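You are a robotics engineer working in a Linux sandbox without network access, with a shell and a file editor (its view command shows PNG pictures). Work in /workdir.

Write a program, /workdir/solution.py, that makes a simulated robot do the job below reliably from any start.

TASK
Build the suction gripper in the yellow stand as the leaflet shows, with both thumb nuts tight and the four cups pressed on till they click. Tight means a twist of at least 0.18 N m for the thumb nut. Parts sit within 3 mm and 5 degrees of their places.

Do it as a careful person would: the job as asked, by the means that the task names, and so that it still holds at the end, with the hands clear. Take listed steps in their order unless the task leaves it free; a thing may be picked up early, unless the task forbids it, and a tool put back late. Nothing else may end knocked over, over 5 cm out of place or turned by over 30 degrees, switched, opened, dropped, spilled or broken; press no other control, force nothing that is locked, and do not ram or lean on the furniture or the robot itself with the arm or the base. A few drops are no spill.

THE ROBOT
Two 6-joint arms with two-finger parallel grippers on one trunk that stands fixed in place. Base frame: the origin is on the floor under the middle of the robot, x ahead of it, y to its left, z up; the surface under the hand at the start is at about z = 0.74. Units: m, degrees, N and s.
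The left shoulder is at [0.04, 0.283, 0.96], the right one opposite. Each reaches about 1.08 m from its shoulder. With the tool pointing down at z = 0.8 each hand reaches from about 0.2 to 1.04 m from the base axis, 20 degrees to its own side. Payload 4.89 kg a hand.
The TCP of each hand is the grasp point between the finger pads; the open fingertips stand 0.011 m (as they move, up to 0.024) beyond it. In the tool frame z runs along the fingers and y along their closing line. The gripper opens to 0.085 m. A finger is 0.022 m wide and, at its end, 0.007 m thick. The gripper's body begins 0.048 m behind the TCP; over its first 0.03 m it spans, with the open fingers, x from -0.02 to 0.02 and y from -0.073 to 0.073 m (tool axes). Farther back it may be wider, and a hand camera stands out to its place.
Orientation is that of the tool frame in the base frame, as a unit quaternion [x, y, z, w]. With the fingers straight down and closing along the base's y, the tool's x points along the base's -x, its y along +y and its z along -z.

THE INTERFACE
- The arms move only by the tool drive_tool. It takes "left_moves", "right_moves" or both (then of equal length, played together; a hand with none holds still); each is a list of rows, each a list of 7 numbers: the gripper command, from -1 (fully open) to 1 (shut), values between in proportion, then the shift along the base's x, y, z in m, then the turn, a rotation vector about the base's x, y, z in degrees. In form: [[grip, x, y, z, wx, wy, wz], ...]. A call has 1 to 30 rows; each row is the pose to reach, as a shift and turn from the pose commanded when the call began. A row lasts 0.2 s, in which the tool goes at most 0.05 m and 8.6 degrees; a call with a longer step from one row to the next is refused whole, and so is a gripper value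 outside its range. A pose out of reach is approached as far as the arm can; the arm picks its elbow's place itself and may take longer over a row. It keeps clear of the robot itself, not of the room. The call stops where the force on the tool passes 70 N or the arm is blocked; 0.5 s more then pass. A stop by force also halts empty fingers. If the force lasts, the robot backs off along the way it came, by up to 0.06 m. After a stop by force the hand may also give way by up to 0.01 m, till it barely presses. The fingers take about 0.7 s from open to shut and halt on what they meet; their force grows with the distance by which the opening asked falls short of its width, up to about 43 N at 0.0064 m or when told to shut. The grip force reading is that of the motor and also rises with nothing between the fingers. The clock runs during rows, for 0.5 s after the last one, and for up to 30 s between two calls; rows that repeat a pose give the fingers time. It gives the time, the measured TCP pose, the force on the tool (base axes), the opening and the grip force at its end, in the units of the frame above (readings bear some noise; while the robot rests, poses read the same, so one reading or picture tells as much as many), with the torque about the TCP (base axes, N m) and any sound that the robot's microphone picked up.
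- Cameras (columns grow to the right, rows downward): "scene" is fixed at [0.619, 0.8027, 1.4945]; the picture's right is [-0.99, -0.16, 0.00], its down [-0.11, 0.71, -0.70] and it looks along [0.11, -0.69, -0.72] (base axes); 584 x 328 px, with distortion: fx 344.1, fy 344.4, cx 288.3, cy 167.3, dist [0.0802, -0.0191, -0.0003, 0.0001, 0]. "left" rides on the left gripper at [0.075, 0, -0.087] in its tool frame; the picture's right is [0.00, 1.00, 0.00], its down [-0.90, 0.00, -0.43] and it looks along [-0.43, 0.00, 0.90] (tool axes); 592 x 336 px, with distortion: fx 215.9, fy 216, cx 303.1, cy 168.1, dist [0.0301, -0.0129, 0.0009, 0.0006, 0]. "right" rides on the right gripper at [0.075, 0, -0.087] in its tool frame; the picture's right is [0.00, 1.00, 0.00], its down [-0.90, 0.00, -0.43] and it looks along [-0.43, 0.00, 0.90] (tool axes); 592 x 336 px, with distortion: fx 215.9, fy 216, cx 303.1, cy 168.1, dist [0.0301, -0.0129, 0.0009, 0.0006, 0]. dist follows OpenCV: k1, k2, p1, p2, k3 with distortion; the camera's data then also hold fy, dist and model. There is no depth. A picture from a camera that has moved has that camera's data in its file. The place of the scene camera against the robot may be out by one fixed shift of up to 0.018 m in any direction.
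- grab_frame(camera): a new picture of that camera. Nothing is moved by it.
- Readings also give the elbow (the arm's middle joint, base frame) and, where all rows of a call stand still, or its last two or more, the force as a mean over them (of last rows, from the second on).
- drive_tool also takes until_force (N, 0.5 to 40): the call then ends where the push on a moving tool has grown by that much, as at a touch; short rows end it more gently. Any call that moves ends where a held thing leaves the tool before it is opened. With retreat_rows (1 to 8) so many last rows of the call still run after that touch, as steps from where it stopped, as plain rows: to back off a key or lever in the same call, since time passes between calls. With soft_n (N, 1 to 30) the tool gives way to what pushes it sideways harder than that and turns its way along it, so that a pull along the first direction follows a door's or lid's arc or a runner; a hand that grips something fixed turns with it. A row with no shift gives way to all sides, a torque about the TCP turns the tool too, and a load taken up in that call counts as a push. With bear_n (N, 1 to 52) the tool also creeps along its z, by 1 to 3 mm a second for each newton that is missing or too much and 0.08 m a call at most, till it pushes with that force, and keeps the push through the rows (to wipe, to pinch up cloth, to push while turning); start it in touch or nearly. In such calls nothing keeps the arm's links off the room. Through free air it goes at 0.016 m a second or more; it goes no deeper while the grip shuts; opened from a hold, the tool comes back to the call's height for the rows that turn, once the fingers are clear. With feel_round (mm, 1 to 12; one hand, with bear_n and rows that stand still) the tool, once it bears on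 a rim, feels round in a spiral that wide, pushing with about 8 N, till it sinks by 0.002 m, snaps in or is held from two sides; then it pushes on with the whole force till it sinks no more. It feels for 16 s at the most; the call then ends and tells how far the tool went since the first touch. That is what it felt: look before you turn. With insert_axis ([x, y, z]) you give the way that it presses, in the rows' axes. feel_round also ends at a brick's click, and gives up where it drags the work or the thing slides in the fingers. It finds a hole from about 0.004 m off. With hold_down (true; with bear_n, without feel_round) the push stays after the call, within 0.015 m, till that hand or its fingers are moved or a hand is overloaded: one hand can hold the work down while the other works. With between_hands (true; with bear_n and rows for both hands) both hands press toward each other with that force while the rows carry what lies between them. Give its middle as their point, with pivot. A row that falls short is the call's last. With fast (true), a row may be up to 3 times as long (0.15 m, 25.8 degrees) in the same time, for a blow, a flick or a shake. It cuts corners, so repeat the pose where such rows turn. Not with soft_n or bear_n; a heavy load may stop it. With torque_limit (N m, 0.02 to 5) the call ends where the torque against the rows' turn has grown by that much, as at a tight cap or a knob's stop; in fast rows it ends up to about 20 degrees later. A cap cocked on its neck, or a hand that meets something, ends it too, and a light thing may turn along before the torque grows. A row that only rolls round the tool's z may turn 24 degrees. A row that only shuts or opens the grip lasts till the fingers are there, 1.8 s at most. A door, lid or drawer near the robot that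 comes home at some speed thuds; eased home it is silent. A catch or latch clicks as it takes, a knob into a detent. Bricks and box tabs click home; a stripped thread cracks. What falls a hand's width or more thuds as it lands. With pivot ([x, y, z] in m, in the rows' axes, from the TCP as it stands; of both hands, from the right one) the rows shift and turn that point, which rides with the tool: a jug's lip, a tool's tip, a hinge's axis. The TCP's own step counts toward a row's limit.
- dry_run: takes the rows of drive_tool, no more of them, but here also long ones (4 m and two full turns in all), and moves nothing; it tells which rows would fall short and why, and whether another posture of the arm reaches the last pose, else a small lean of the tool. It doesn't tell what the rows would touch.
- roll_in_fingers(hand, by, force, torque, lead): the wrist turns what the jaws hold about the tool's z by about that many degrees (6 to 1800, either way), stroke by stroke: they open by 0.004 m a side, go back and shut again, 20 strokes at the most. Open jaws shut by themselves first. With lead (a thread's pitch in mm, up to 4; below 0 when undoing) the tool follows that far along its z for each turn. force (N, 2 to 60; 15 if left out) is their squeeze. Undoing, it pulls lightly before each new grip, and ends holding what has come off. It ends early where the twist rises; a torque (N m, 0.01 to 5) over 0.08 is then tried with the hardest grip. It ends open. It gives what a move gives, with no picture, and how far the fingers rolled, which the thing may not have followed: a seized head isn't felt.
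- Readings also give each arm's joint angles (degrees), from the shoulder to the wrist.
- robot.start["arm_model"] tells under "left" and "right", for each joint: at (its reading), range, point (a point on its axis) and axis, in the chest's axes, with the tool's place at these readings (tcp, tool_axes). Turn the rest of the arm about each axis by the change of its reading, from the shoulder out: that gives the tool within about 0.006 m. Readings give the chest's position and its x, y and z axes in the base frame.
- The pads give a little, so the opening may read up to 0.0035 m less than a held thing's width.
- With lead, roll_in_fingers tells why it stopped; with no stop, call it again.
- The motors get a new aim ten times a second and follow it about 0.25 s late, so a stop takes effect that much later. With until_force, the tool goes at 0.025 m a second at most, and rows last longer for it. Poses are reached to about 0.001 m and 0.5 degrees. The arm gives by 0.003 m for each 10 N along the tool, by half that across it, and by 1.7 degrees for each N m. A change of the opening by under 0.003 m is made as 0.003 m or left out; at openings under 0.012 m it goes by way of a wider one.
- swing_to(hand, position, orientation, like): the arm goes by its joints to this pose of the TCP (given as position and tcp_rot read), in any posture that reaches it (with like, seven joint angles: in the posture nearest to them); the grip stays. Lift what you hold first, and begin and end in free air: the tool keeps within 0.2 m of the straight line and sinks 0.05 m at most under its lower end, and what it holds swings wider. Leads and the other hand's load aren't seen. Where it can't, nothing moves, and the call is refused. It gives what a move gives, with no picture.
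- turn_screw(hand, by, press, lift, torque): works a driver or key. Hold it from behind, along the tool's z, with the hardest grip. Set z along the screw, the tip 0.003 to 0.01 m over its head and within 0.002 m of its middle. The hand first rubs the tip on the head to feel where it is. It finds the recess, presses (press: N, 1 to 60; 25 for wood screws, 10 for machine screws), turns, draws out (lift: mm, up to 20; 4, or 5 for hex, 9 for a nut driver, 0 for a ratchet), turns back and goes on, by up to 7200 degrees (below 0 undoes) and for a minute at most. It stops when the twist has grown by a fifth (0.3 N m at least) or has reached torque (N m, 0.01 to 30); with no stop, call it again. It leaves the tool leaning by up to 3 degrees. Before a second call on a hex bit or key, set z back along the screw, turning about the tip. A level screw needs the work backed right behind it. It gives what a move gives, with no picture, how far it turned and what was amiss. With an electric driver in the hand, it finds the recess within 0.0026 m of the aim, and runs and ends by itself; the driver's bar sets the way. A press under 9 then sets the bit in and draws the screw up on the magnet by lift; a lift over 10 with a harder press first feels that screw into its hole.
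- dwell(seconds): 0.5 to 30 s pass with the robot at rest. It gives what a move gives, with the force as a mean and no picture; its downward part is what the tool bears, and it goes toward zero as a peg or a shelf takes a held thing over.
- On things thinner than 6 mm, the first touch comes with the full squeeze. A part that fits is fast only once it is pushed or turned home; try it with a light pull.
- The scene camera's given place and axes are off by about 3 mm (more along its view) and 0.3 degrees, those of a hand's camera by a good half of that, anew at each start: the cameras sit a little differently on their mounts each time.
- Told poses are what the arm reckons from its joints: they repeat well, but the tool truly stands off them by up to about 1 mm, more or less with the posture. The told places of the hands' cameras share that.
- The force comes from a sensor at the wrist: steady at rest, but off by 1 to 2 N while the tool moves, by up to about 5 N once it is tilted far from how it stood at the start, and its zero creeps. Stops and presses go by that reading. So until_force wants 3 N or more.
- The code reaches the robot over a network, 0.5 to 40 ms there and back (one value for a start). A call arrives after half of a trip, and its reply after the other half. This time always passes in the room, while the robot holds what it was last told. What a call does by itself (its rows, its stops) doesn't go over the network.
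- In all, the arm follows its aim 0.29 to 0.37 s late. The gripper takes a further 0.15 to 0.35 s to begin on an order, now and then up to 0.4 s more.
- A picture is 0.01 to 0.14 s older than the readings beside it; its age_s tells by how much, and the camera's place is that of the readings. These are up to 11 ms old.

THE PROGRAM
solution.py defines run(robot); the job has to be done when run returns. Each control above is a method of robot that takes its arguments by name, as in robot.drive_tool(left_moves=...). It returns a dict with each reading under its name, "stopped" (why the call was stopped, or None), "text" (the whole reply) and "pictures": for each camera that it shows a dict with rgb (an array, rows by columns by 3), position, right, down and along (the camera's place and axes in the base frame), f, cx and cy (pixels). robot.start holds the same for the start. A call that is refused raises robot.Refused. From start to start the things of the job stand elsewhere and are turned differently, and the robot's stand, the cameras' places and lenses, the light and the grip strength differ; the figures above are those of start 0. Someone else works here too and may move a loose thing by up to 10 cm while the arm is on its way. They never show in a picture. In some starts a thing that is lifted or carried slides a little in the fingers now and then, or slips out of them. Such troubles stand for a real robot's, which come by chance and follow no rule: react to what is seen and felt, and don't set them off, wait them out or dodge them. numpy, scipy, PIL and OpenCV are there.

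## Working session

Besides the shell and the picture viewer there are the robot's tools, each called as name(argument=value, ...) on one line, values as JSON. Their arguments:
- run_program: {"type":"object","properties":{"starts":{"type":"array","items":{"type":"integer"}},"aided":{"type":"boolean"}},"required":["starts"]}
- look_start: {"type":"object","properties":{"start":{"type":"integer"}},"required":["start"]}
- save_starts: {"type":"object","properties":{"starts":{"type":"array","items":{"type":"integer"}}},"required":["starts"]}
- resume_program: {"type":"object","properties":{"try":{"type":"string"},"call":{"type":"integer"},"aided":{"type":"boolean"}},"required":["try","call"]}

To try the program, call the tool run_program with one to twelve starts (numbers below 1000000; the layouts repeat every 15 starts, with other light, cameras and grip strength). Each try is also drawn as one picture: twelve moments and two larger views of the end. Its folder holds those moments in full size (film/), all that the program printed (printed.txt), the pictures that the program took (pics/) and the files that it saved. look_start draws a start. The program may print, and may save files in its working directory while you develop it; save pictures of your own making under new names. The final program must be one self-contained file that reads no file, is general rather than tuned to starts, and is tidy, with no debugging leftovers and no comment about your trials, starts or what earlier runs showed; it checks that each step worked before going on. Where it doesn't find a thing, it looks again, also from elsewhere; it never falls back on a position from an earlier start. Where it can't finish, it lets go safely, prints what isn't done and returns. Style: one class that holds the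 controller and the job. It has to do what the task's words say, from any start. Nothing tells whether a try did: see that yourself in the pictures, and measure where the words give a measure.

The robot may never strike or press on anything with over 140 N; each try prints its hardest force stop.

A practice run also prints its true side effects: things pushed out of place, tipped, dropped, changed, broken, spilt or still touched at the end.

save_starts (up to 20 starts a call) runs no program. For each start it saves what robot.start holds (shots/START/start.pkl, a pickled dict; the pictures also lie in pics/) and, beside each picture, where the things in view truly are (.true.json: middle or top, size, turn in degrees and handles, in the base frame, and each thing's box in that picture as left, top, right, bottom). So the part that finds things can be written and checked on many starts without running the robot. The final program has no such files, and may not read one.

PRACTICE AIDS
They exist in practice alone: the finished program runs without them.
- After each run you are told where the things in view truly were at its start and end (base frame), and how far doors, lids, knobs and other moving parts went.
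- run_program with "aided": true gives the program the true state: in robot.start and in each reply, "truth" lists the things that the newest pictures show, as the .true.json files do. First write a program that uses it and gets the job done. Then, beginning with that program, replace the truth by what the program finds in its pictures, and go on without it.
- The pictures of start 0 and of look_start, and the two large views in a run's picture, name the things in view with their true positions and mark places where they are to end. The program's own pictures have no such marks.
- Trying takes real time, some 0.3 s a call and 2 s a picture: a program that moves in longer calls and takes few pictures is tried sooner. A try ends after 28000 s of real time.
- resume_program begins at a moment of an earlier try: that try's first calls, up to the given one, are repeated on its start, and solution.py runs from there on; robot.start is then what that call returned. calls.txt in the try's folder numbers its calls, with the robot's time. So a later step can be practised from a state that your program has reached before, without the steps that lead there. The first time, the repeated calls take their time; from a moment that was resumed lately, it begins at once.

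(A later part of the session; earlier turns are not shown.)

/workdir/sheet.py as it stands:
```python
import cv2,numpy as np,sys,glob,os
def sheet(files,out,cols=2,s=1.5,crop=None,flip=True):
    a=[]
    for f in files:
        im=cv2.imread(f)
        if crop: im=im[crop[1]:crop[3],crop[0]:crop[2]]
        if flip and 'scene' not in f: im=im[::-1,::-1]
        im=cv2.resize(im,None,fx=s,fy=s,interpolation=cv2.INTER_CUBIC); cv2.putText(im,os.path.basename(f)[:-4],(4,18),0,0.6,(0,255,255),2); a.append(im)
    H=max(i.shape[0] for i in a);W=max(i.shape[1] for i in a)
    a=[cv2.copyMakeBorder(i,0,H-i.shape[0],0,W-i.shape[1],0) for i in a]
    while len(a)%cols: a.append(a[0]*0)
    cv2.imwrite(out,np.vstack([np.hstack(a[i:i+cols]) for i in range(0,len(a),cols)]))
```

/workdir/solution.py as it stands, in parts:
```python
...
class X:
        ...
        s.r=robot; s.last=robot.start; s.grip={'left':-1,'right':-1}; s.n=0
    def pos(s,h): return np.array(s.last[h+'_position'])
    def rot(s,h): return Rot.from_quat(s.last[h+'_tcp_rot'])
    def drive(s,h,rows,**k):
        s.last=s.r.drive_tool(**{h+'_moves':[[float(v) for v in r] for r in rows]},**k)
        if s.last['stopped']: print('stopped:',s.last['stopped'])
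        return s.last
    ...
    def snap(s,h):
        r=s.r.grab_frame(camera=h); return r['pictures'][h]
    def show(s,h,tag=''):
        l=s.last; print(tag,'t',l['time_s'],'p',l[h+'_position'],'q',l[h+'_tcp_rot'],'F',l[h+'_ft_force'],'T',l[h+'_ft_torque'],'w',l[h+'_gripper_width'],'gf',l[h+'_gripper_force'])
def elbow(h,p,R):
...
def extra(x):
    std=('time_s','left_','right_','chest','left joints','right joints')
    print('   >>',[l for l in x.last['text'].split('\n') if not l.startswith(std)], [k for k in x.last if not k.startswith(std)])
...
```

run_program(starts=[0])

```text
start 0: the program ran to its end; ended at 86 s after 75 calls; force stops 0; side effects: none; picture: runs/006_start0/film.png
truly, at the start (base frame, m): ejector housing middle [0.906, 0.318, 0.777], turned 86.0 degrees; ejector cartridge middle [0.963, 0.034, 0.759], turned 144.0 degrees; ejector cartridge middle [0.721, -0.079, 0.759], turned 118.0 degrees; silencer middle [0.987, -0.103, 0.759], turned -165.0 degrees; gasket middle [0.783, 0.418, 0.756], turned -96.0 degrees; cup bar middle [0.717, 0.091, 0.756], turned 89.0 degrees; bronze strainer middle [0.789, -0.291, 0.75], turned 144.0 degrees; bronze strainer middle [0.939, 0.159, 0.75], turned 27.0 degrees; bronze strainer middle [0.679, -0.147, 0.75], turned 10.0 degrees; bronze strainer middle [0.867, -0.044, 0.75], turned 15.0 degrees; thumb nut middle [0.904, 0.486, 0.753], turned -138.0 degrees; thumb nut middle [1.008, 0.217, 0.753], turned 132.0 degrees; bellows cup middle [0.638, 0.125, 0.76], turned 144.0 degrees; bellows cup middle [0.656, -0.066, 0.76], turned -85.0 degrees; bellows cup middle [0.787, -0.083, 0.76], turned 50.0 degrees; bellows cup middle [0.764, -0.188, 0.76], turned -42.0 degrees
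truly, at the end (base frame, m): ejector housing middle [0.906, 0.318, 0.777], turned 86.0 degrees; ejector cartridge middle [0.963, 0.034, 0.759], turned 144.0 degrees; ejector cartridge middle [0.721, -0.079, 0.759], turned 118.0 degrees; gasket middle [0.783, 0.418, 0.756], turned -96.0 degrees; cup bar middle [0.717, 0.091, 0.756], turned 89.0 degrees; bronze strainer middle [0.789, -0.291, 0.75], turned 144.0 degrees; bronze strainer middle [0.939, 0.159, 0.75], turned 27.0 degrees; bronze strainer middle [0.679, -0.147, 0.75], turned 10.0 degrees; bronze strainer middle [0.867, -0.044, 0.75], turned 15.0 degrees; thumb nut middle [0.904, 0.486, 0.753], turned -138.0 degrees; thumb nut middle [1.008, 0.217, 0.753], turned 132.0 degrees; bellows cup middle [0.638, 0.125, 0.76], turned 144.0 degrees; bellows cup middle [0.656, -0.066, 0.76], turned -85.0 degrees; bellows cup middle [0.787, -0.083, 0.76], turned 50.0 degrees; bellows cup middle [0.764, -0.188, 0.76], turned -42.0 degrees; white parts block middle [0.89, -0.165, 0.749], turned -90.0 degrees
0.] meas [-0.1 10.4  0.2] err [-0.1  0.4  0.2] rot err [-0.    0.16  0.16] [11.6, 56.8, 0.0, 47.9, 104.6, 89.9, -78.2]
from [0, 10, 0] cmd [0. 0. 0.] meas [-0.3  0.2  0. ] err [-0.3  0.2  0. ] rot err [-0.    0.16  0.16] [12.3, 57.5, 0.0, 46.7, 104.0, 89.9, -77.5]
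 cmd [  0. -10.   0.] meas [-0.7 -9.8  0.3] err [-0.7  0.2  0.3] rot err [-0.    0.16  0.16] [13.0, 58.1, 0.0, 45.6, 103.4, 90.0, -76.8]
from [0, -10, 0] cmd [0. 0. 0.] meas [-0.1  0.5 -0.1] err [-0.1  0.5 -0.1] rot err [-0.    0.16  0.16] [12.3, 57.5, 0.0, 46.7, 104.0, 89.9, -77.5]
 cmd [ 0.  0. 10.] meas [-0.3  0.5 10.2] err [-0.3  0.5  0.2] rot err [-0.    0.16  0.16] [12.3, 57.0, 0.0, 46.1, 103.0, 89.9, -77.5]
from [0, 0, 10] cmd [0. 0. 0.] meas [-0.2  0.4 -0.2] err [-0.2  0.4 -0.2] rot err [-0.    0.16  0.16] [12.3, 57.5, 0.0, 46.7, 104.1, 89.9, -77.5]
 cmd [  0.   0. -10.] meas [ -0.1   0.3 -10.1] err [-0.1  0.3 -0.1] rot err [-0.    0.16  0.16] [12.3, 58.0, 0.0, 47.3, 105.1, 89.9, -77.5]
from [0, 0, -10] cmd [0. 0. 0.] meas [-0.3  0.2  0. ] err [-0.3  0.2  0. ] rot err [-0.    0.16  0.16] [12.3, 57.5, 0.0, 46.7, 104.0, 89.9, -77.5]
 cmd [ 0.  0. 30.] meas [-0.6  0.5 29.6] err [-0.6  0.5 -0.4] rot err [-0.    0.16  0.16] [12.3, 56.2, 0.0, 44.8, 100.8, 89.9, -77.5]
from [0, 0, 30] cmd [0. 0. 0.] meas [-0.2  0.5  0.1] err [-0.2  0.5  0.1] rot err [-0.    0.16  0.16] [12.3, 57.5, 0.0, 46.8, 104.1, 89.9, -77.5]
 cmd [ 0.  0. 30.] meas [-0.4  0.5 29.7] err [-0.4  0.5 -0.3] rot err [-0.    0.16  0.16] [12.3, 56.2, 0.0, 44.7, 100.8, 89.9, -77.5]
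slow cmd [0. 0. 0.] meas [-0.1  0.4  0.3] err [-0.1  0.4  0.3] rot err [-0.    0.16  0.16] [12.3, 57.5, 0.0, 46.7, 104.0, 89.9, -77.5]
down cmd [ 0.  0. -2.] meas [-0.1  0.5 -1.7] err [-0.1  0.5  0.3] rot err [-0.    0.16  0.16] [12.3, 57.6, 0.0, 46.8, 104.2, 89.9, -77.5]
down cmd [ 0.  0. -4.] meas [-0.1  0.7 -3.5] err [-0.1  0.7  0.5] rot err [-0.    0.16  0.16] [12.3, 57.6, 0.0, 46.9, 104.4, 89.9, -77.5]
down cmd [ 0.  0. -6.] meas [-0.1  0.7 -5.8] err [-0.1  0.7  0.2] rot err [-0.    0.16  0.16] [12.3, 57.7, 0.0, 47.1, 104.6, 89.9, -77.5]
down cmd [ 0.  0. -8.] meas [-0.1  0.8 -7.8] err [-0.1  0.8  0.2] rot err [-0.    0.16  0.16] [12.3, 57.8, 0.0, 47.2, 104.9, 89.9, -77.5]
down cmd [  0.   0. -10.] meas [-0.1  0.6 -9.7] err [-0.1  0.6  0.3] rot err [-0.    0.16  0.16] [12.3, 57.9, 0.0, 47.3, 105.1, 89.9, -77.5]
long settle cmd [0. 0. 0.] meas [-0.2  0.6  0.2] err [-0.2  0.6  0.2] rot err [-0.    0.16  0.16] [12.3, 57.5, 0.0, 46.8, 104.0, 89.9, -77.5]
```

```bash
cd /workdir; d=$(ls -d runs/* | tail -1); echo $d; sed 's/\[[^[]*\]$//' $d/printed.txt | tr -s ' '
```

```text
runs/006_start0
 cmd [0. 0. 0.] meas [-0.5 0.1 -0.4] err [-0.5 0.1 -0.4] rot err [-0. 0.16 0.16] 
x cmd [0.3 0. 0. ] meas [-0.4 0.3 -0.2] err [-0.7 0.3 -0.2] rot err [-0. 0.16 0.16] 
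x cmd [0.6 0. 0. ] meas [0.7 0.5 0. ] err [0.1 0.5 0. ] rot err [-0. 0.16 0.16] 
x cmd [0.9 0. 0. ] meas [0.7 0.4 0.1] err [-0.2 0.4 0.1] rot err [-0. 0.16 0.16] 
x cmd [1.2 0. 0. ] meas [0.7 0.4 0.1] err [-0.5 0.4 0.1] rot err [-0. 0.16 0.16] 
x cmd [1.5 0. 0. ] meas [ 1.7 0.5 -0.1] err [ 0.2 0.5 -0.1] rot err [-0. 0.16 0.16] 
x cmd [2. 0. 0.] meas [1.7 0.5 0. ] err [-0.3 0.5 0. ] rot err [-0. 0.16 0.16] 
x cmd [1.5 0. 0. ] meas [1.7 0.5 0. ] err [0.2 0.5 0. ] rot err [-0. 0.16 0.16] 
x cmd [1.2 0. 0. ] meas [1.7 0.5 0. ] err [0.5 0.5 0. ] rot err [-0. 0.16 0.16] 
x cmd [0.9 0. 0. ] meas [ 0.8 0.5 -0.3] err [-0.1 0.5 -0.3] rot err [-0. 0.16 0.16] 
x cmd [0.6 0. 0. ] meas [ 0.8 0.6 -0.4] err [ 0.2 0.6 -0.4] rot err [-0. 0.16 0.16] 
x cmd [0.3 0. 0. ] meas [ 0.8 0.6 -0.4] err [ 0.5 0.6 -0.4] rot err [-0. 0.16 0.16] 
x cmd [0. 0. 0.] meas [-0.4 0.4 0. ] err [-0.4 0.4 0. ] rot err [-0. 0.16 0.16] 
x cmd [-0.5 0. 0. ] meas [-0.4 0.4 -0.1] err [ 0.1 0.4 -0.1] rot err [-0. 0.16 0.16] 
x cmd [0. 0. 0.] meas [-0.4 0.4 -0.1] err [-0.4 0.4 -0.1] rot err [-0. 0.16 0.16] 
y cmd [0. 0.3 0. ] meas [-0.4 0.4 0. ] err [-0.4 0.1 0. ] rot err [-0. 0.16 0.16] 
y cmd [0. 0.6 0. ] meas [-0.4 0.4 -0.1] err [-0.4 -0.2 -0.1] rot err [-0. 0.16 0.16] 
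y cmd [0. 0.9 0. ] meas [-0.5 1.3 0. ] err [-0.5 0.4 0. ] rot err [-0. 0.16 0.16] 
y cmd [0. 1.2 0. ] meas [-0.5 1.3 -0.1] err [-0.5 0.1 -0.1] rot err [-0. 0.16 0.16] 
y cmd [0. 1.5 0. ] meas [-0.5 1.3 0. ] err [-0.5 -0.2 0. ] rot err [-0. 0.16 0.16] 
y cmd [0. 2. 0.] meas [0.1 2.2 0.2] err [0.1 0.2 0.2] rot err [-0. 0.16 0.16] 
y cmd [0. 1.5 0. ] meas [0.1 2.2 0.3] err [0.1 0.7 0.3] rot err [-0. 0.16 0.16] 
y cmd [0. 1.2 0. ] meas [ 0.2 1.2 -0.1] err [ 0.2 -0. -0.1] rot err [-0. 0.16 0.16] 
y cmd [0. 0.9 0. ] meas [0.3 1.2 0. ] err [0.3 0.3 0. ] rot err [-0. 0.16 0.16] 
y cmd [0. 0.6 0. ] meas [ 0.3 1.2 -0.1] err [ 0.3 0.6 -0.1] rot err [-0. 0.16 0.16] 
y cmd [0. 0.3 0. ] meas [0.3 1.2 0. ] err [0.3 0.9 0. ] rot err [-0. 0.16 0.16] 
y cmd [0. 0. 0.] meas [ 0.6 0.3 -0.2] err [ 0.6 0.3 -0.2] rot err [-0. 0.16 0.16] 
y cmd [ 0. -0.5 0. ] meas [ 0.6 0.3 -0.2] err [ 0.6 0.8 -0.2] rot err [-0. 0.16 0.16] 
y cmd [0. 0. 0.] meas [ 0.6 0.3 -0.2] err [ 0.6 0.3 -0.2] rot err [-0. 0.16 0.16] 
z cmd [0. 0. 0.3] meas [ 0.6 0.3 -0.2] err [ 0.6 0.3 -0.5] rot err [-0. 0.16 0.16] 
z cmd [0. 0. 0.6] meas [0.5 0.2 1.1] err [0.5 0.2 0.5] rot err [-0. 0.16 0.16] 
z cmd [0. 0. 0.9] meas [0.5 0.2 1. ] err [0.5 0.2 0.1] rot err [-0. 0.16 0.16] 
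z cmd [0. 0. 1.2] meas [0.5 0.2 1. ] err [ 0.5 0.2 -0.2] rot err [-0. 0.16 0.16] 
z cmd [0. 0. 1.5] meas [0.5 0.2 1. ] err [ 0.5 0.2 -0.5] rot err [-0. 0.16 0.16] 
z cmd [0. 0. 2.] meas [0.5 0.2 1.8] err [ 0.5 0.2 -0.2] rot err [-0. 0.16 0.16] 
z cmd [0. 0. 1.5] meas [0.5 0.2 1.7] err [0.5 0.2 0.2] rot err [-0. 0.16 0.16] 
z cmd [0. 0. 1.2] meas [0.4 0.3 0.7] err [ 0.4 0.3 -0.5] rot err [-0. 0.16 0.16] 
z cmd [0. 0. 0.9] meas [0.4 0.3 0.8] err [ 0.4 0.3 -0.1] rot err [-0. 0.16 0.16] 
z cmd [0. 0. 0.6] meas [0.4 0.3 0.8] err [0.4 0.3 0.2] rot err [-0. 0.16 0.16] 
z cmd [0. 0. 0.3] meas [0.4 0.3 0.8] err [0.4 0.3 0.5] rot err [-0. 0.16 0.16] 
z cmd [0. 0. 0.] meas [ 0.3 0.1 -0.2] err [ 0.3 0.1 -0.2] rot err [-0. 0.16 0.16] 
z cmd [ 0. 0. -0.5] meas [ 0.3 0.1 -0.1] err [0.3 0.1 0.4] rot err [-0. 0.16 0.16] 
z cmd [0. 0. 0.] meas [ 0.3 0.1 -0.1] err [ 0.3 0.1 -0.1] rot err [-0. 0.16 0.16] 
yaw0.2 cmd [0. 0. 0.] meas [ 0.3 0.1 -0.1] err [ 0.3 0.1 -0.1] rot err [-0. 0.16 -0.04] 
yaw0.4 cmd [0. 0. 0.] meas [ 0.3 0.1 -0.1] err [ 0.3 0.1 -0.1] rot err [-0. 0.16 -0.24] 
yaw0.6 cmd [0. 0. 0.] meas [ 0.3 0.1 -0.1] err [ 0.3 0.1 -0.1] rot err [-0. 0.16 0.05] 
yaw0.8 cmd [0. 0. 0.] meas [ 0.3 0.1 -0.1] err [ 0.3 0.1 -0.1] rot err [-0. 0.16 -0.15] 
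yaw1 cmd [0. 0. 0.] meas [ 0.3 0.1 -0.1] err [ 0.3 0.1 -0.1] rot err [-0. 0.16 0.13] 
yaw0.8 cmd [0. 0. 0.] meas [ 0.3 0.1 -0.1] err [ 0.3 0.1 -0.1] rot err [-0. 0.16 0.33] 
yaw0.6 cmd [0. 0. 0.] meas [ 0.3 0.1 -0.2] err [ 0.3 0.1 -0.2] rot err [-0. 0.16 0.05] 
yaw0.4 cmd [0. 0. 0.] meas [ 0.3 0.1 -0.2] err [ 0.3 0.1 -0.2] rot err [-0. 0.16 0.25] 
yaw0.2 cmd [0. 0. 0.] meas [ 0.3 0.1 -0.2] err [ 0.3 0.1 -0.2] rot err [-0. 0.16 -0.04] 
yaw0 cmd [0. 0. 0.] meas [ 0.3 0.1 -0.2] err [ 0.3 0.1 -0.2] rot err [-0. 0.16 0.16] 
 cmd [10. 0. 0.] meas [9.7 0.4 0. ] err [-0.3 0.4 0. ] rot err [-0. 0.16 0.16] 
from [10, 0, 0] cmd [0. 0. 0.] meas [0.2 0.1 0. ] err [0.2 0.1 0. ] rot err [-0. 0.16 0.16] 
 cmd [-10. 0. 0.] meas [-10.4 0.2 -0.2] err [-0.4 0.2 -0.2] rot err [-0. 0.16 0.16] 
from [-10, 0, 0] cmd [0. 0. 0.] meas [-0.2 0.3 -0.1] err [-0.2 0.3 -0.1] rot err [-0. 0.16 0.16] 
 cmd [ 0. 10. 0.] meas [-0.1 10.4 0.2] err [-0.1 0.4 0.2] rot err [-0. 0.16 0.16] 
from [0, 10, 0] cmd [0. 0. 0.] meas [-0.3 0.2 0. ] err [-0.3 0.2 0. ] rot err [-0. 0.16 0.16] 
 cmd [ 0. -10. 0.] meas [-0.7 -9.8 0.3] err [-0.7 0.2 0.3] rot err [-0. 0.16 0.16] 
from [0, -10, 0] cmd [0. 0. 0.] meas [-0.1 0.5 -0.1] err [-0.1 0.5 -0.1] rot err [-0. 0.16 0.16] 
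 cmd [ 0. 0. 10.] meas [-0.3 0.5 10.2] err [-0.3 0.5 0.2] rot err [-0. 0.16 0.16] 
from [0, 0, 10] cmd [0. 0. 0.] meas [-0.2 0.4 -0.2] err [-0.2 0.4 -0.2] rot err [-0. 0.16 0.16] 
 cmd [ 0. 0. -10.] meas [ -0.1 0.3 -10.1] err [-0.1 0.3 -0.1] rot err [-0. 0.16 0.16] 
from [0, 0, -10] cmd [0. 0. 0.] meas [-0.3 0.2 0. ] err [-0.3 0.2 0. ] rot err [-0. 0.16 0.16] 
 cmd [ 0. 0. 30.] meas [-0.6 0.5 29.6] err [-0.6 0.5 -0.4] rot err [-0. 0.16 0.16] 
from [0, 0, 30] cmd [0. 0. 0.] meas [-0.2 0.5 0.1] err [-0.2 0.5 0.1] rot err [-0. 0.16 0.16] 
 cmd [ 0. 0. 30.] meas [-0.4 0.5 29.7] err [-0.4 0.5 -0.3] rot err [-0. 0.16 0.16] 
slow cmd [0. 0. 0.] meas [-0.1 0.4 0.3] err [-0.1 0.4 0.3] rot err [-0. 0.16 0.16] 
down cmd [ 0. 0. -2.] meas [-0.1 0.5 -1.7] err [-0.1 0.5 0.3] rot err [-0. 0.16 0.16] 
down cmd [ 0. 0. -4.] meas [-0.1 0.7 -3.5] err [-0.1 0.7 0.5] rot err [-0. 0.16 0.16] 
down cmd [ 0. 0. -6.] meas [-0.1 0.7 -5.8] err [-0.1 0.7 0.2] rot err [-0. 0.16 0.16] 
down cmd [ 0. 0. -8.] meas [-0.1 0.8 -7.8] err [-0.1 0.8 0.2] rot err [-0. 0.16 0.16] 
down cmd [ 0. 0. -10.] meas [-0.1 0.6 -9.7] err [-0.1 0.6 0.3] rot err [-0. 0.16 0.16] 
long settle cmd [0. 0. 0.] meas [-0.2 0.6 0.2] err [-0.2 0.6 0.2] rot err [-0. 0.16 0.16] 
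```

```bash
cd /workdir; cat > ylib.py <<'E'
import numpy as np, cv2, pickle, time
from scipy.spatial.transform import Rotation as Rot
DOWN=Rot.from_quat([0,1,0,0])
def ori(yaw=0,pitch=0,roll=0):
    return Rot.from_euler('z',yaw,degrees=True)*Rot.from_euler('y',-pitch,degrees=True)*Rot.from_euler('x',roll,degrees=True)*DOWN
def G(w): return float(np.clip(1-2*w/0.085,-1,1))
def tip(w): return 0.0243-0.05715+np.sqrt(0.05715**2-(w/2-0.0055)**2)
class Y:
    def __init__(s,robot):
        s.r=robot; s.last=robot.start; s.grip={h:G(s.last[h+'_gripper_width']) for h in('left','right')}; s.p={};s.R={}
        for h in s.grip: s.sync(h)
    def sync(s,h): s.p[h]=s.pos(h); s.R[h]=s.rot(h)
    def pos(s,h): return np.array(s.last[h+'_position'])
    def rot(s,h): return Rot.from_quat(s.last[h+'_tcp_rot'])
    def go(s,h,p=None,R=None,w=None,step=0.045,settle=1,**k):
        if w is not None: s.grip[h]=G(w)
        p=s.p[h] if p is None else np.array(p,float); R=s.R[h] if R is None else R
        while True:
            d=p-s.p[h]; v=(R*s.R[h].inv()).as_rotvec(degrees=True)
            n=max(1,int(np.ceil(np.linalg.norm(d)/step)),int(np.ceil(np.linalg.norm(v)/8)))
            m=min(n+settle,30); f=[min(1,(i+1)/n) for i in range(m)]
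            s.last=s.r.drive_tool(**{h+'_moves':[[s.grip[h],*map(float,d*t),*map(float,v*t)] for t in f]},**k)
            if s.last['stopped']:
                t=(s.pos(h)-s.p[h])@d/max(d@d,1e-12); print('   stopped:',s.last['stopped'][:90])
            else: t=f[-1]
            s.p[h]=s.p[h]+d*t; s.R[h]=Rot.from_rotvec(v*t,degrees=True)*s.R[h]
            if f[-1]==1 or s.last['stopped']: break
        return s.last
    def by(s,h,d,**k): return s.go(h,s.p[h]+np.array(d),**k)
    def fine(s,h,p,R):
        p=np.array(p); s.go(h,p+[0,0,0.004],R,settle=0); s.go(h,p,R)
        for i in range(2):
            e=p-s.pos(h)
            if np.hypot(*e[:2])<0.00025: break
            q=s.p[h]+e; s.go(h,q+[0,0,0.003],settle=0); s.go(h,q)
    def jaw(s,h,w): return s.go(h,w=w,settle=0)
    def still(s,h,n=3): return s.go(h,settle=n-1)
    def snap(s,h): return s.r.grab_frame(camera=h)['pictures'][h]
    def show(s,h,tag=''):
        l=s.last; print(tag,'t',l['time_s'],'p',l[h+'_position'],'F',l[h+'_ft_force'],'T',l[h+'_ft_torque'],'w',l[h+'_gripper_width'],'gf',l[h+'_gripper_force'])
        std=('time_s','left_','right_','chest','left joints','right joints','stopped in row')
        e=[t for t in l['text'].split('\n') if not t.startswith(std)]
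        if e: print('   >>',e)
    def down(s,h,dist,F=4,step=0.002): return s.by(h,[0,0,-dist],step=step,settle=0,until_force=F)
    def pick(s,h,xy,tipz,d,R,sq=0.007,op=None,z0=0.74):
        z=R.apply([0,0,1]); t=np.array([*xy,z0+tipz])-z*tip(d)
        s.go(h,[*s.p[h][:2],0.90],settle=0); s.go(h,[t[0]-0.01,t[1],0.88],R,w=op or d+0.02); s.go(h,t+[0,0,0.045]); s.snap(h); s.fine(h,t,R)
        s.jaw(h,max(d-sq,0)); s.still(h,2); s.show(h,'grip'); s.snap(h); s.by(h,[0,0,0.02],step=0.01); s.go(h,[s.p[h][0]-0.01,s.p[h][1],0.88]); s.still(h); s.show(h,'lifted')
    def put(s,h,xy,tipz,d,R,F=3,z0=0.74,over=0.012,deep=0.006,op=0.012):
        z=R.apply([0,0,1]); t=np.array([*xy,z0+tipz])-z*tip(d)
        s.go(h,[t[0],t[1],0.88],R); s.fine(h,t+[0,0,over],R); s.still(h); s.show(h,'over'); s.snap(h)
        s.down(h,over+deep,F); s.show(h,f'down (expected z {t[2]:.4f})'); s.still(h); s.show(h,'still'); s.snap(h)
        if op: s.jaw(h,d+op); s.by(h,[0,0,0.02],step=0.01); s.go(h,[s.p[h][0],s.p[h][1],0.88]); s.snap(h)
E
cat > e5.py <<'E'
def run(robot):
    y=Y(robot); h='left'; S=np.array([0.8495,0.1107]); R=ori(-90)
    y.pick(h,[0.906,0.318],0.018,0.046,ori(-94))
    y.put(h,S,0.030,0.046,R,F=8,over=0.02,op=0.02)
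    y.pick(h,[0.721,-0.079],0.028,0.016,ori(0))
    y.put(h,S+[0,-0.034],0.028,0.016,R,F=6,z0=0.767,over=0.03)
    y.pick(h,[0.9634,0.034],0.026,0.016,ori(-20,22))
    y.put(h,[0.70,0.28],0.026,0.016,ori(-20,22))
    y.pick(h,[0.70,0.28],0.028,0.016,ori(0))
    y.put(h,S+[0.001,0.034],0.028,0.016,R,F=6,z0=0.767,over=0.03)
    y.go(h,[0.6,0.45,0.95],ori())
    h='right'
    y.pick(h,[0.987,-0.103],0.026,0.020,ori(20,22))
    y.put(h,[0.721,-0.079],0.026,0.020,ori(20,22))
    y.go(h,[0.6,-0.45,0.95],ori())
    h='left'
    y.pick(h,[0.721,-0.079],0.028,0.020,ori(0))
    y.put(h,S,0.028,0.020,R,F=6,z0=0.767,over=0.03)
    y.pick(h,[0.783,0.418],0.012,0.046,ori(-96),sq=0.003)
    y.put(h,S,-0.002,0.046,R,F=4,z0=0.792,over=0.04)
    y.pick(h,[0.717,0.091],0.004,0.046,ori(-91))
    y.put(h,S,0.004,0.046,R,F=8,z0=0.796,over=0.036)
    y.go(h,[0.80,0.11,0.86],ori(0,40),w=0.085); y.snap(h)
E
cat ylib.py e5.py > solution.py; cat > last.sh <<'E'
d=$(ls -d /workdir/runs/* | tail -1); echo $d; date; cat $d/printed.txt; tail -1 $d/calls.txt
E
```

```text
(no output)
```

run_program(starts=[0])

```text
start 0: the program ran to its end; ended at 280 s after 242 calls; force stops 0; side effects: none; picture: runs/007_start0/film.png
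truly, at the start (base frame, m): ejector housing middle [0.906, 0.318, 0.777], turned 86.0 degrees; ejector cartridge middle [0.963, 0.034, 0.759], turned 144.0 degrees; ejector cartridge middle [0.721, -0.079, 0.759], turned 118.0 degrees; silencer middle [0.987, -0.103, 0.759], turned -165.0 degrees; gasket middle [0.783, 0.418, 0.756], turned -96.0 degrees; cup bar middle [0.717, 0.091, 0.756], turned 89.0 degrees; bronze strainer middle [0.789, -0.291, 0.75], turned 144.0 degrees; bronze strainer middle [0.939, 0.159, 0.75], turned 27.0 degrees; bronze strainer middle [0.679, -0.147, 0.75], turned 10.0 degrees; bronze strainer middle [0.867, -0.044, 0.75], turned 15.0 degrees; thumb nut middle [0.904, 0.486, 0.753], turned -138.0 degrees; thumb nut middle [1.008, 0.217, 0.753], turned 132.0 degrees; bellows cup middle [0.638, 0.125, 0.76], turned 144.0 degrees; bellows cup middle [0.656, -0.066, 0.76], turned -85.0 degrees; bellows cup middle [0.787, -0.083, 0.76], turned 50.0 degrees; bellows cup middle [0.764, -0.188, 0.76], turned -42.0 degrees
truly, at the end (base frame, m): ejector housing middle [0.85, 0.11, 0.789], turned 90.0 degrees; ejector cartridge middle [0.752, 0.192, 0.748], turned -4.0 degrees; gasket middle [0.85, 0.111, 0.794], turned -90.0 degrees; cup bar middle [0.85, 0.111, 0.812], turned 90.0 degrees; bronze strainer middle [0.789, -0.291, 0.75], turned 144.0 degrees; bronze strainer middle [0.939, 0.159, 0.75], turned 27.0 degrees; bronze strainer middle [0.679, -0.147, 0.75], turned 10.0 degrees; bronze strainer middle [0.867, -0.044, 0.75], turned 15.0 degrees; thumb nut middle [0.904, 0.486, 0.753], turned -138.0 degrees; thumb nut middle [1.008, 0.217, 0.753], turned 132.0 degrees; bellows cup middle [0.638, 0.125, 0.76], turned 144.0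 degrees; bellows cup middle [0.656, -0.066, 0.76], turned -85.0 degrees; bellows cup middle [0.787, -0.083, 0.76], turned 50.0 degrees; bellows cup middle [0.764, -0.188, 0.76], turned -42.0 degrees; white parts block middle [0.89, -0.165, 0.749], turned -90.0 degrees; gasket rest middle [0.782, 0.418, 0.747], turned -96.0 degrees
] F [-1.0, 1.1, 5.7] T [-0.11, 0.08, -0.01] w 0.0087 gf 0.6
grip t 146.5 p [0.9783, -0.1061, 0.7883] F [0.0, 0.4, 1.5] T [-0.11, 0.1, 0.02] w 0.02 gf 33.4
lifted t 150.5 p [0.9688, -0.1055, 0.8794] F [-0.7, 0.4, 0.2] T [-0.11, -0.05, -0.04] w 0.02 gf 33.4
over t 159.8 p [0.7123, -0.0818, 0.8009] F [-0.9, -0.1, 0.7] T [-0.03, -0.04, 0.02] w 0.02 gf 33.3
   stopped: stopped in row 10 (right hand): the force on the tool changed by as much as was asked; the
down (expected z 0.7884) t 162.3 p [0.7121, -0.0815, 0.788] F [-0.7, -0.2, 1.4] T [0.0, -0.04, 0.02] w 0.02 gf 33.6
still t 163.6 p [0.7121, -0.0815, 0.788] F [-0.6, -0.3, 0.7] T [-0.02, -0.02, 0.02] w 0.02 gf 33.0
grip t 184.2 p [0.7209, -0.0797, 0.7923] F [0.7, 0.8, 0.0] T [-0.11, 0.09, 0.0] w 0.0196 gf 38.1
lifted t 188.2 p [0.7106, -0.0792, 0.8798] F [0.6, 0.8, -0.5] T [-0.11, 0.09, -0.01] w 0.0196 gf 38.6
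over t 198.4 p [0.8494, 0.1107, 0.8493] F [0.4, 0.5, -0.6] T [-0.07, 0.05, 0.01] w 0.0196 gf 37.8
   stopped: stopped in row 7 (left hand): the force on the tool changed by as much as was asked; the c
down (expected z 0.8191) t 200.4 p [0.8496, 0.1096, 0.8431] F [0.6, -1.6, 0.7] T [-0.24, -0.02, -0.01] w 0.0196 gf 38.3
still t 201.6 p [0.8496, 0.1098, 0.8433] F [0.5, -1.9, 1.1] T [-0.22, 0.01, 0.0] w 0.0196 gf 38.4
grip t 218.3 p [0.7824, 0.4175, 0.7739] F [0.5, 0.6, 0.0] T [-0.07, 0.05, 0.01] w 0.046 gf 12.1
lifted t 222.2 p [0.7725, 0.4177, 0.8798] F [0.7, 0.6, -0.7] T [-0.09, 0.07, -0.01] w 0.046 gf 11.7
over t 229.8 p [0.8497, 0.1106, 0.8514] F [0.2, 0.0, -0.8] T [0.0, 0.02, 0.0] w 0.046 gf 11.5
   stopped: stopped in row 23 (left hand): the force on the tool changed by as much as was asked; the 
down (expected z 0.8116) t 235.0 p [0.85, 0.1105, 0.8124] F [0.8, 0.8, 0.2] T [-0.12, 0.07, 0.01] w 0.046 gf 12.7
still t 236.3 p [0.85, 0.1105, 0.8124] F [1.0, 0.5, -0.2] T [-0.09, 0.1, 0.01] w 0.046 gf 12.4
grip t 253.0 p [0.717, 0.0903, 0.7655] F [-0.5, 0.5, 0.0] T [0.06, 0.13, 0.01] w 0.046 gf 42.1
lifted t 257.2 p [0.707, 0.0908, 0.8798] F [0.3, 0.5, -4.8] T [-0.07, 0.05, -0.01] w 0.046 gf 41.9
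over t 266.1 p [0.8497, 0.1108, 0.8583] F [0.4, 0.7, -4.4] T [-0.1, 0.04, 0.0] w 0.046 gf 42.2
   stopped: stopped in row 22 (left hand): the force on the tool changed by as much as was asked; the 
down (expected z 0.8216) t 271.2 p [0.8498, 0.1104, 0.8217] F [0.0, 1.7, -2.8] T [-0.18, -0.08, 0.04] w 0.046 gf 42.2
still t 272.4 p [0.8499, 0.1104, 0.8217] F [0.1, 1.2, -2.9] T [-0.04, 0.0, 0.04] w 0.046 gf 42.4
```

```bash
cd /workdir; sh last.sh; d=$(ls -d runs/* | tail -1); python3 -c "
from sheet import *
f=sorted(glob.glob('$d/pics/*.png'))[3:]
sheet(f[5:],'pics/c0.png',6,1,crop=(150,40,450,300))
"
```

```text
/workdir/runs/007_start0
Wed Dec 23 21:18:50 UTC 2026
grip t 15.2 p [0.906, 0.3174, 0.7794] F [0.0, 0.1, 0.4] T [-0.03, 0.01, -0.01] w 0.046 gf 42.4
lifted t 19.2 p [0.8965, 0.3178, 0.88] F [0.3, 0.0, -4.3] T [-0.01, 0.03, -0.01] w 0.046 gf 42.5
over t 28.3 p [0.8499, 0.1101, 0.8115] F [1.0, -0.4, -3.6] T [0.03, 0.13, 0.01] w 0.046 gf 42.9
   stopped: stopped in row 14 (left hand): the force on the tool changed by as much as was asked; the 
down (expected z 0.7916) t 31.7 p [0.8498, 0.1096, 0.7914] F [-0.7, 0.6, -0.6] T [-0.25, 0.01, -0.04] w 0.046 gf 42.7
still t 33.0 p [0.8498, 0.1096, 0.7914] F [0.0, -0.1, -2.6] T [0.04, 0.03, 0.03] w 0.046 gf 42.3
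grip t 50.6 p [0.7207, -0.0787, 0.7915] F [-0.3, 0.3, -0.2] T [-0.06, -0.06, 0.0] w 0.0161 gf 37.8
lifted t 54.6 p [0.7113, -0.0792, 0.8795] F [0.5, 0.0, -0.4] T [0.0, 0.07, -0.02] w 0.0161 gf 37.5
over t 61.2 p [0.8496, 0.0769, 0.8489] F [0.0, 0.3, 0.4] T [-0.05, -0.01, 0.0] w 0.0161 gf 37.1
   stopped: stopped in row 8 (left hand): the force on the tool changed by as much as was asked; the c
down (expected z 0.8192) t 63.2 p [0.8493, 0.0768, 0.8409] F [-0.1, 0.4, -0.2] T [-0.08, -0.02, 0.0] w 0.0161 gf 38.0
still t 64.5 p [0.8492, 0.0766, 0.8412] F [0.0, 0.0, -0.6] T [0.0, -0.01, 0.0] w 0.0161 gf 38.3
grip t 82.2 p [0.9556, 0.0373, 0.7884] F [-0.3, 0.9, 0.5] T [-0.11, -0.03, -0.03] w 0.0161 gf 42.5
lifted t 86.2 p [0.9452, 0.037, 0.8811] F [0.3, 0.5, -0.4] T [-0.07, 0.01, -0.01] w 0.0161 gf 42.6
over t 92.1 p [0.6914, 0.2832, 0.801] F [0.1, 0.7, 0.1] T [-0.09, 0.02, -0.02] w 0.0161 gf 42.6
   stopped: stopped in row 9 (left hand): the force on the tool changed by as much as was asked; the c
down (expected z 0.7885) t 94.5 p [0.6918, 0.2832, 0.7885] F [-0.1, 0.6, 0.9] T [-0.08, 0.0, -0.02] w 0.0161 gf 43.0
still t 95.7 p [0.6918, 0.2831, 0.7885] F [0.1, 1.0, 0.3] T [-0.12, 0.01, -0.03] w 0.0161 gf 42.7
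grip t 108.4 p [0.7001, 0.2801, 0.792] F [0.2, 0.4, 0.5] T [-0.06, 0.02, 0.02] w 0.0156 gf 42.9
lifted t 112.4 p [0.6897, 0.2805, 0.8796] F [0.3, 0.3, -1.0] T [-0.04, 0.03, -0.01] w 0.0156 gf 42.9
   stopped: stopped in row 9 (left hand): the held thing left the tool; the commanded pose is now the 
over t 122.4 p [0.8502, 0.144, 0.8494] F [0.2, 0.3, 0.1] T [-0.05, 0.02, 0.01] w 0.0087 gf 0.0
down (expected z 0.8192) t 126.9 p [0.8504, 0.144, 0.8162] F [-0.6, 1.0, 5.8] T [-0.09, 0.13, 0.02] w 0.0087 gf 0.7
still t 128.2 p [0.8504, 0.144, 0.8162] F [-1.0, 1.1, 5.7] T [-0.11, 0.08, -0.01] w 0.0087 gf 0.6
grip t 146.5 p [0.9783, -0.1061, 0.7883] F [0.0, 0.4, 1.5] T [-0.11, 0.1, 0.02] w 0.02 gf 33.4
lifted t 150.5 p [0.9688, -0.1055, 0.8794] F [-0.7, 0.4, 0.2] T [-0.11, -0.05, -0.04] w 0.02 gf 33.4
over t 159.8 p [0.7123, -0.0818, 0.8009] F [-0.9, -0.1, 0.7] T [-0.03, -0.04, 0.02] w 0.02 gf 33.3
   stopped: stopped in row 10 (right hand): the force on the tool changed by as much as was asked; the
down (expected z 0.7884) t 162.3 p [0.7121, -0.0815, 0.788] F [-0.7, -0.2, 1.4] T [0.0, -0.04, 0.02] w 0.02 gf 33.6
still t 163.6 p [0.7121, -0.0815, 0.788] F [-0.6, -0.3, 0.7] T [-0.02, -0.02, 0.02] w 0.02 gf 33.0
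grip t 184.2 p [0.7209, -0.0797, 0.7923] F [0.7, 0.8, 0.0] T [-0.11, 0.09, 0.0] w 0.0196 gf 38.1
lifted t 188.2 p [0.7106, -0.0792, 0.8798] F [0.6, 0.8, -0.5] T [-0.11, 0.09, -0.01] w 0.0196 gf 38.6
over t 198.4 p [0.8494, 0.1107, 0.8493] F [0.4, 0.5, -0.6] T [-0.07, 0.05, 0.01] w 0.0196 gf 37.8
   stopped: stopped in row 7 (left hand): the force on the tool changed by as much as was asked; the c
down (expected z 0.8191) t 200.4 p [0.8496, 0.1096, 0.8431] F [0.6, -1.6, 0.7] T [-0.24, -0.02, -0.01] w 0.0196 gf 38.3
still t 201.6 p [0.8496, 0.1098, 0.8433] F [0.5, -1.9, 1.1] T [-0.22, 0.01, 0.0] w 0.0196 gf 38.4
grip t 218.3 p [0.7824, 0.4175, 0.7739] F [0.5, 0.6, 0.0] T [-0.07, 0.05, 0.01] w 0.046 gf 12.1
lifted t 222.2 p [0.7725, 0.4177, 0.8798] F [0.7, 0.6, -0.7] T [-0.09, 0.07, -0.01] w 0.046 gf 11.7
over t 229.8 p [0.8497, 0.1106, 0.8514] F [0.2, 0.0, -0.8] T [0.0, 0.02, 0.0] w 0.046 gf 11.5
   stopped: stopped in row 23 (left hand): the force on the tool changed by as much as was asked; the 
down (expected z 0.8116) t 235.0 p [0.85, 0.1105, 0.8124] F [0.8, 0.8, 0.2] T [-0.12, 0.07, 0.01] w 0.046 gf 12.7
still t 236.3 p [0.85, 0.1105, 0.8124] F [1.0, 0.5, -0.2] T [-0.09, 0.1, 0.01] w 0.046 gf 12.4
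grip t 253.0 p [0.717, 0.0903, 0.7655] F [-0.5, 0.5, 0.0] T [0.06, 0.13, 0.01] w 0.046 gf 42.1
lifted t 257.2 p [0.707, 0.0908, 0.8798] F [0.3, 0.5, -4.8] T [-0.07, 0.05, -0.01] w 0.046 gf 41.9
over t 266.1 p [0.8497, 0.1108, 0.8583] F [0.4, 0.7, -4.4] T [-0.1, 0.04, 0.0] w 0.046 gf 42.2
   stopped: stopped in row 22 (left hand): the force on the tool changed by as much as was asked; the 
down (expected z 0.8216) t 271.2 p [0.8498, 0.1104, 0.8217] F [0.0, 1.7, -2.8] T [-0.18, -0.08, 0.04] w 0.046 gf 42.2
still t 272.4 p [0.8499, 0.1104, 0.8217] F [0.1, 1.2, -2.9] T [-0.04, 0.0, 0.04] w 0.046 gf 42.4
242 279.7 s grab_frame
```

View /workdir/pics/c0.png

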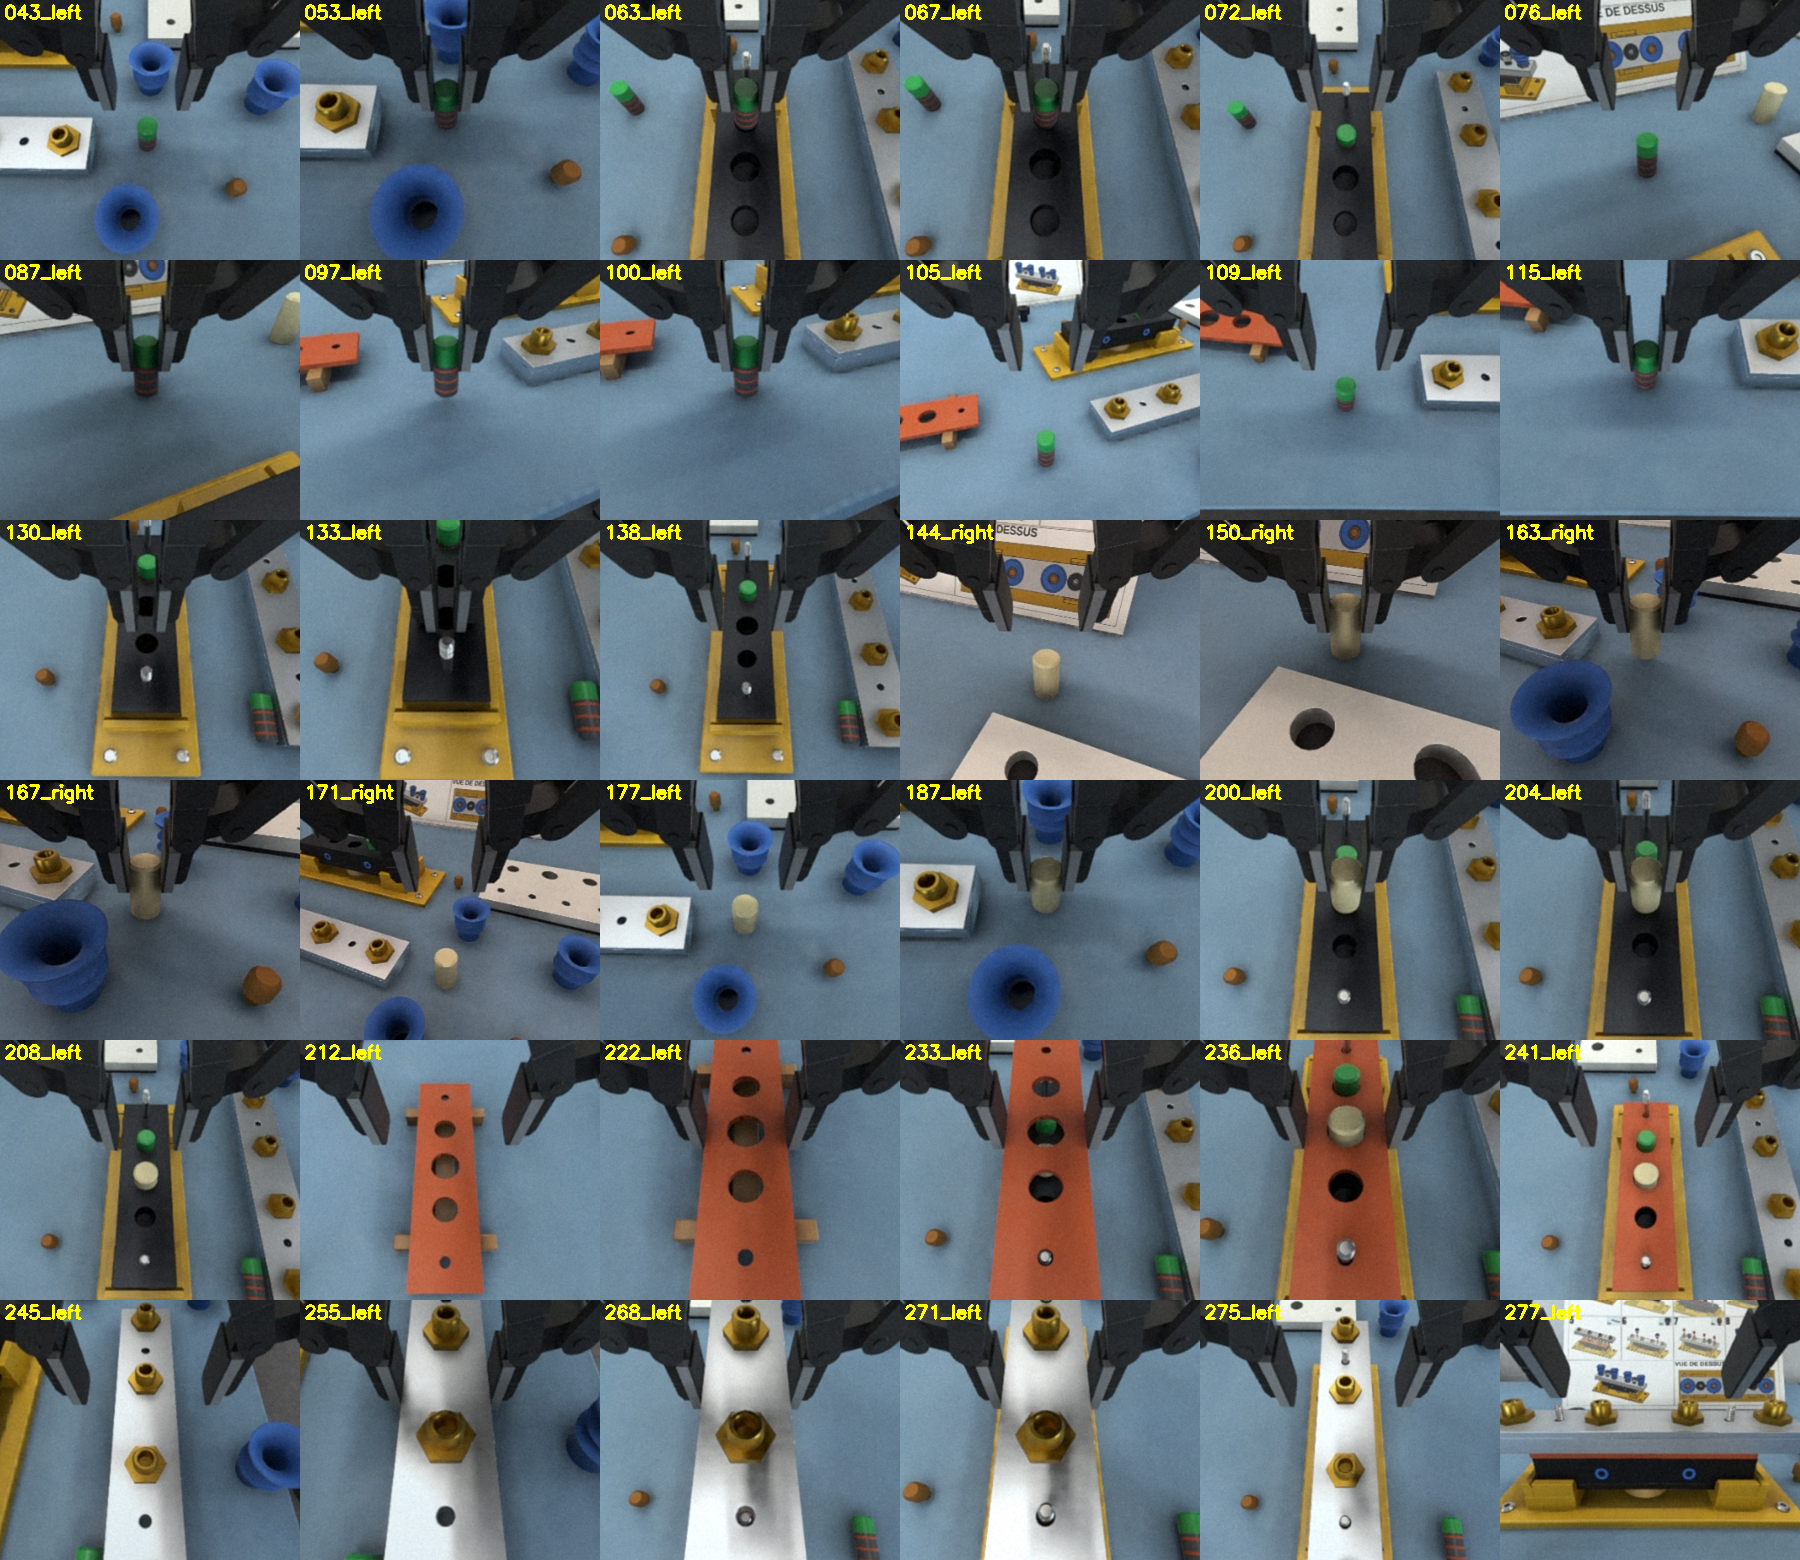

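```bash
cd /workdir; cat > e6.py <<'E'
def run(robot):
    y=Y(robot); h='left'; S=np.array([0.8497,0.1106]); R=ori(-90)
    y.go(h,[0.8,0.2,0.9],ori())
    y.pick(h,[0.904,0.486],0.017,0.026,ori(0))
    y.put(h,S+[0,0.068],0.017,0.026,R,F=4,z0=0.814,over=0.018,op=0)
    for i in range(4):
        y.last=robot.roll_in_fingers(hand=h,by=1800,force=20,torque=0.25,lead=1.0); y.show(h,'roll'); print(y.last['left_tcp_rot'],y.last['stopped'],[k for k in y.last if not k.startswith(('left_','right_'))]); y.snap(h)
        if y.last['stopped']: break
    y.sync(h); y.grip[h]=G(0.04); y.by(h,[0,0,0.03]); y.go(h,[0.8,0.2,0.9],ori())
    y.go(h,[0.80,0.178,0.88],ori(0,40),w=0.085); y.snap(h)
    y.pick(h,[0.679,-0.147],0.011,0.013,ori(0))
    y.put(h,S+[0,-0.034],0.011,0.013,R,F=5,z0=0.821,over=0.013,op=0.01)
    y.go(h,[0.80,0.076,0.89],ori(0,40),w=0.085); y.snap(h)
    y.go(h,[0.75,0.076,0.92],ori())
    y.pick(h,[0.656,-0.066],0.014,0.035,ori(0),op=0.06)
    y.go(h,[0.7,0,0.92])
    t=np.array([S[0],S[1]-0.034,0.818+0.014+tip(0.035)])
    y.go(h,t+[0,0,0.04],R); y.fine(h,t+[0,0,0.03],R); y.snap(h)
    for F in (4,8,12,16,20,25,30):
        y.down(h,y.p[h][2]-t[2]+0.012,F); y.show(h,f'cup F {F} exp {t[2]:.4f}')
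    y.snap(h); y.still(h); y.by(h,[0,0,0.002],step=0.0005); y.still(h); y.show(h,'pull')
    y.jaw(h,0.055); y.by(h,[0,0,0.04]); y.snap(h)
    y.go(h,[0.78,0.076,0.90],ori(0,45),w=0.085); y.snap(h)
E
cat ylib.py e6.py > solution.py
```

```text
(no output)
```

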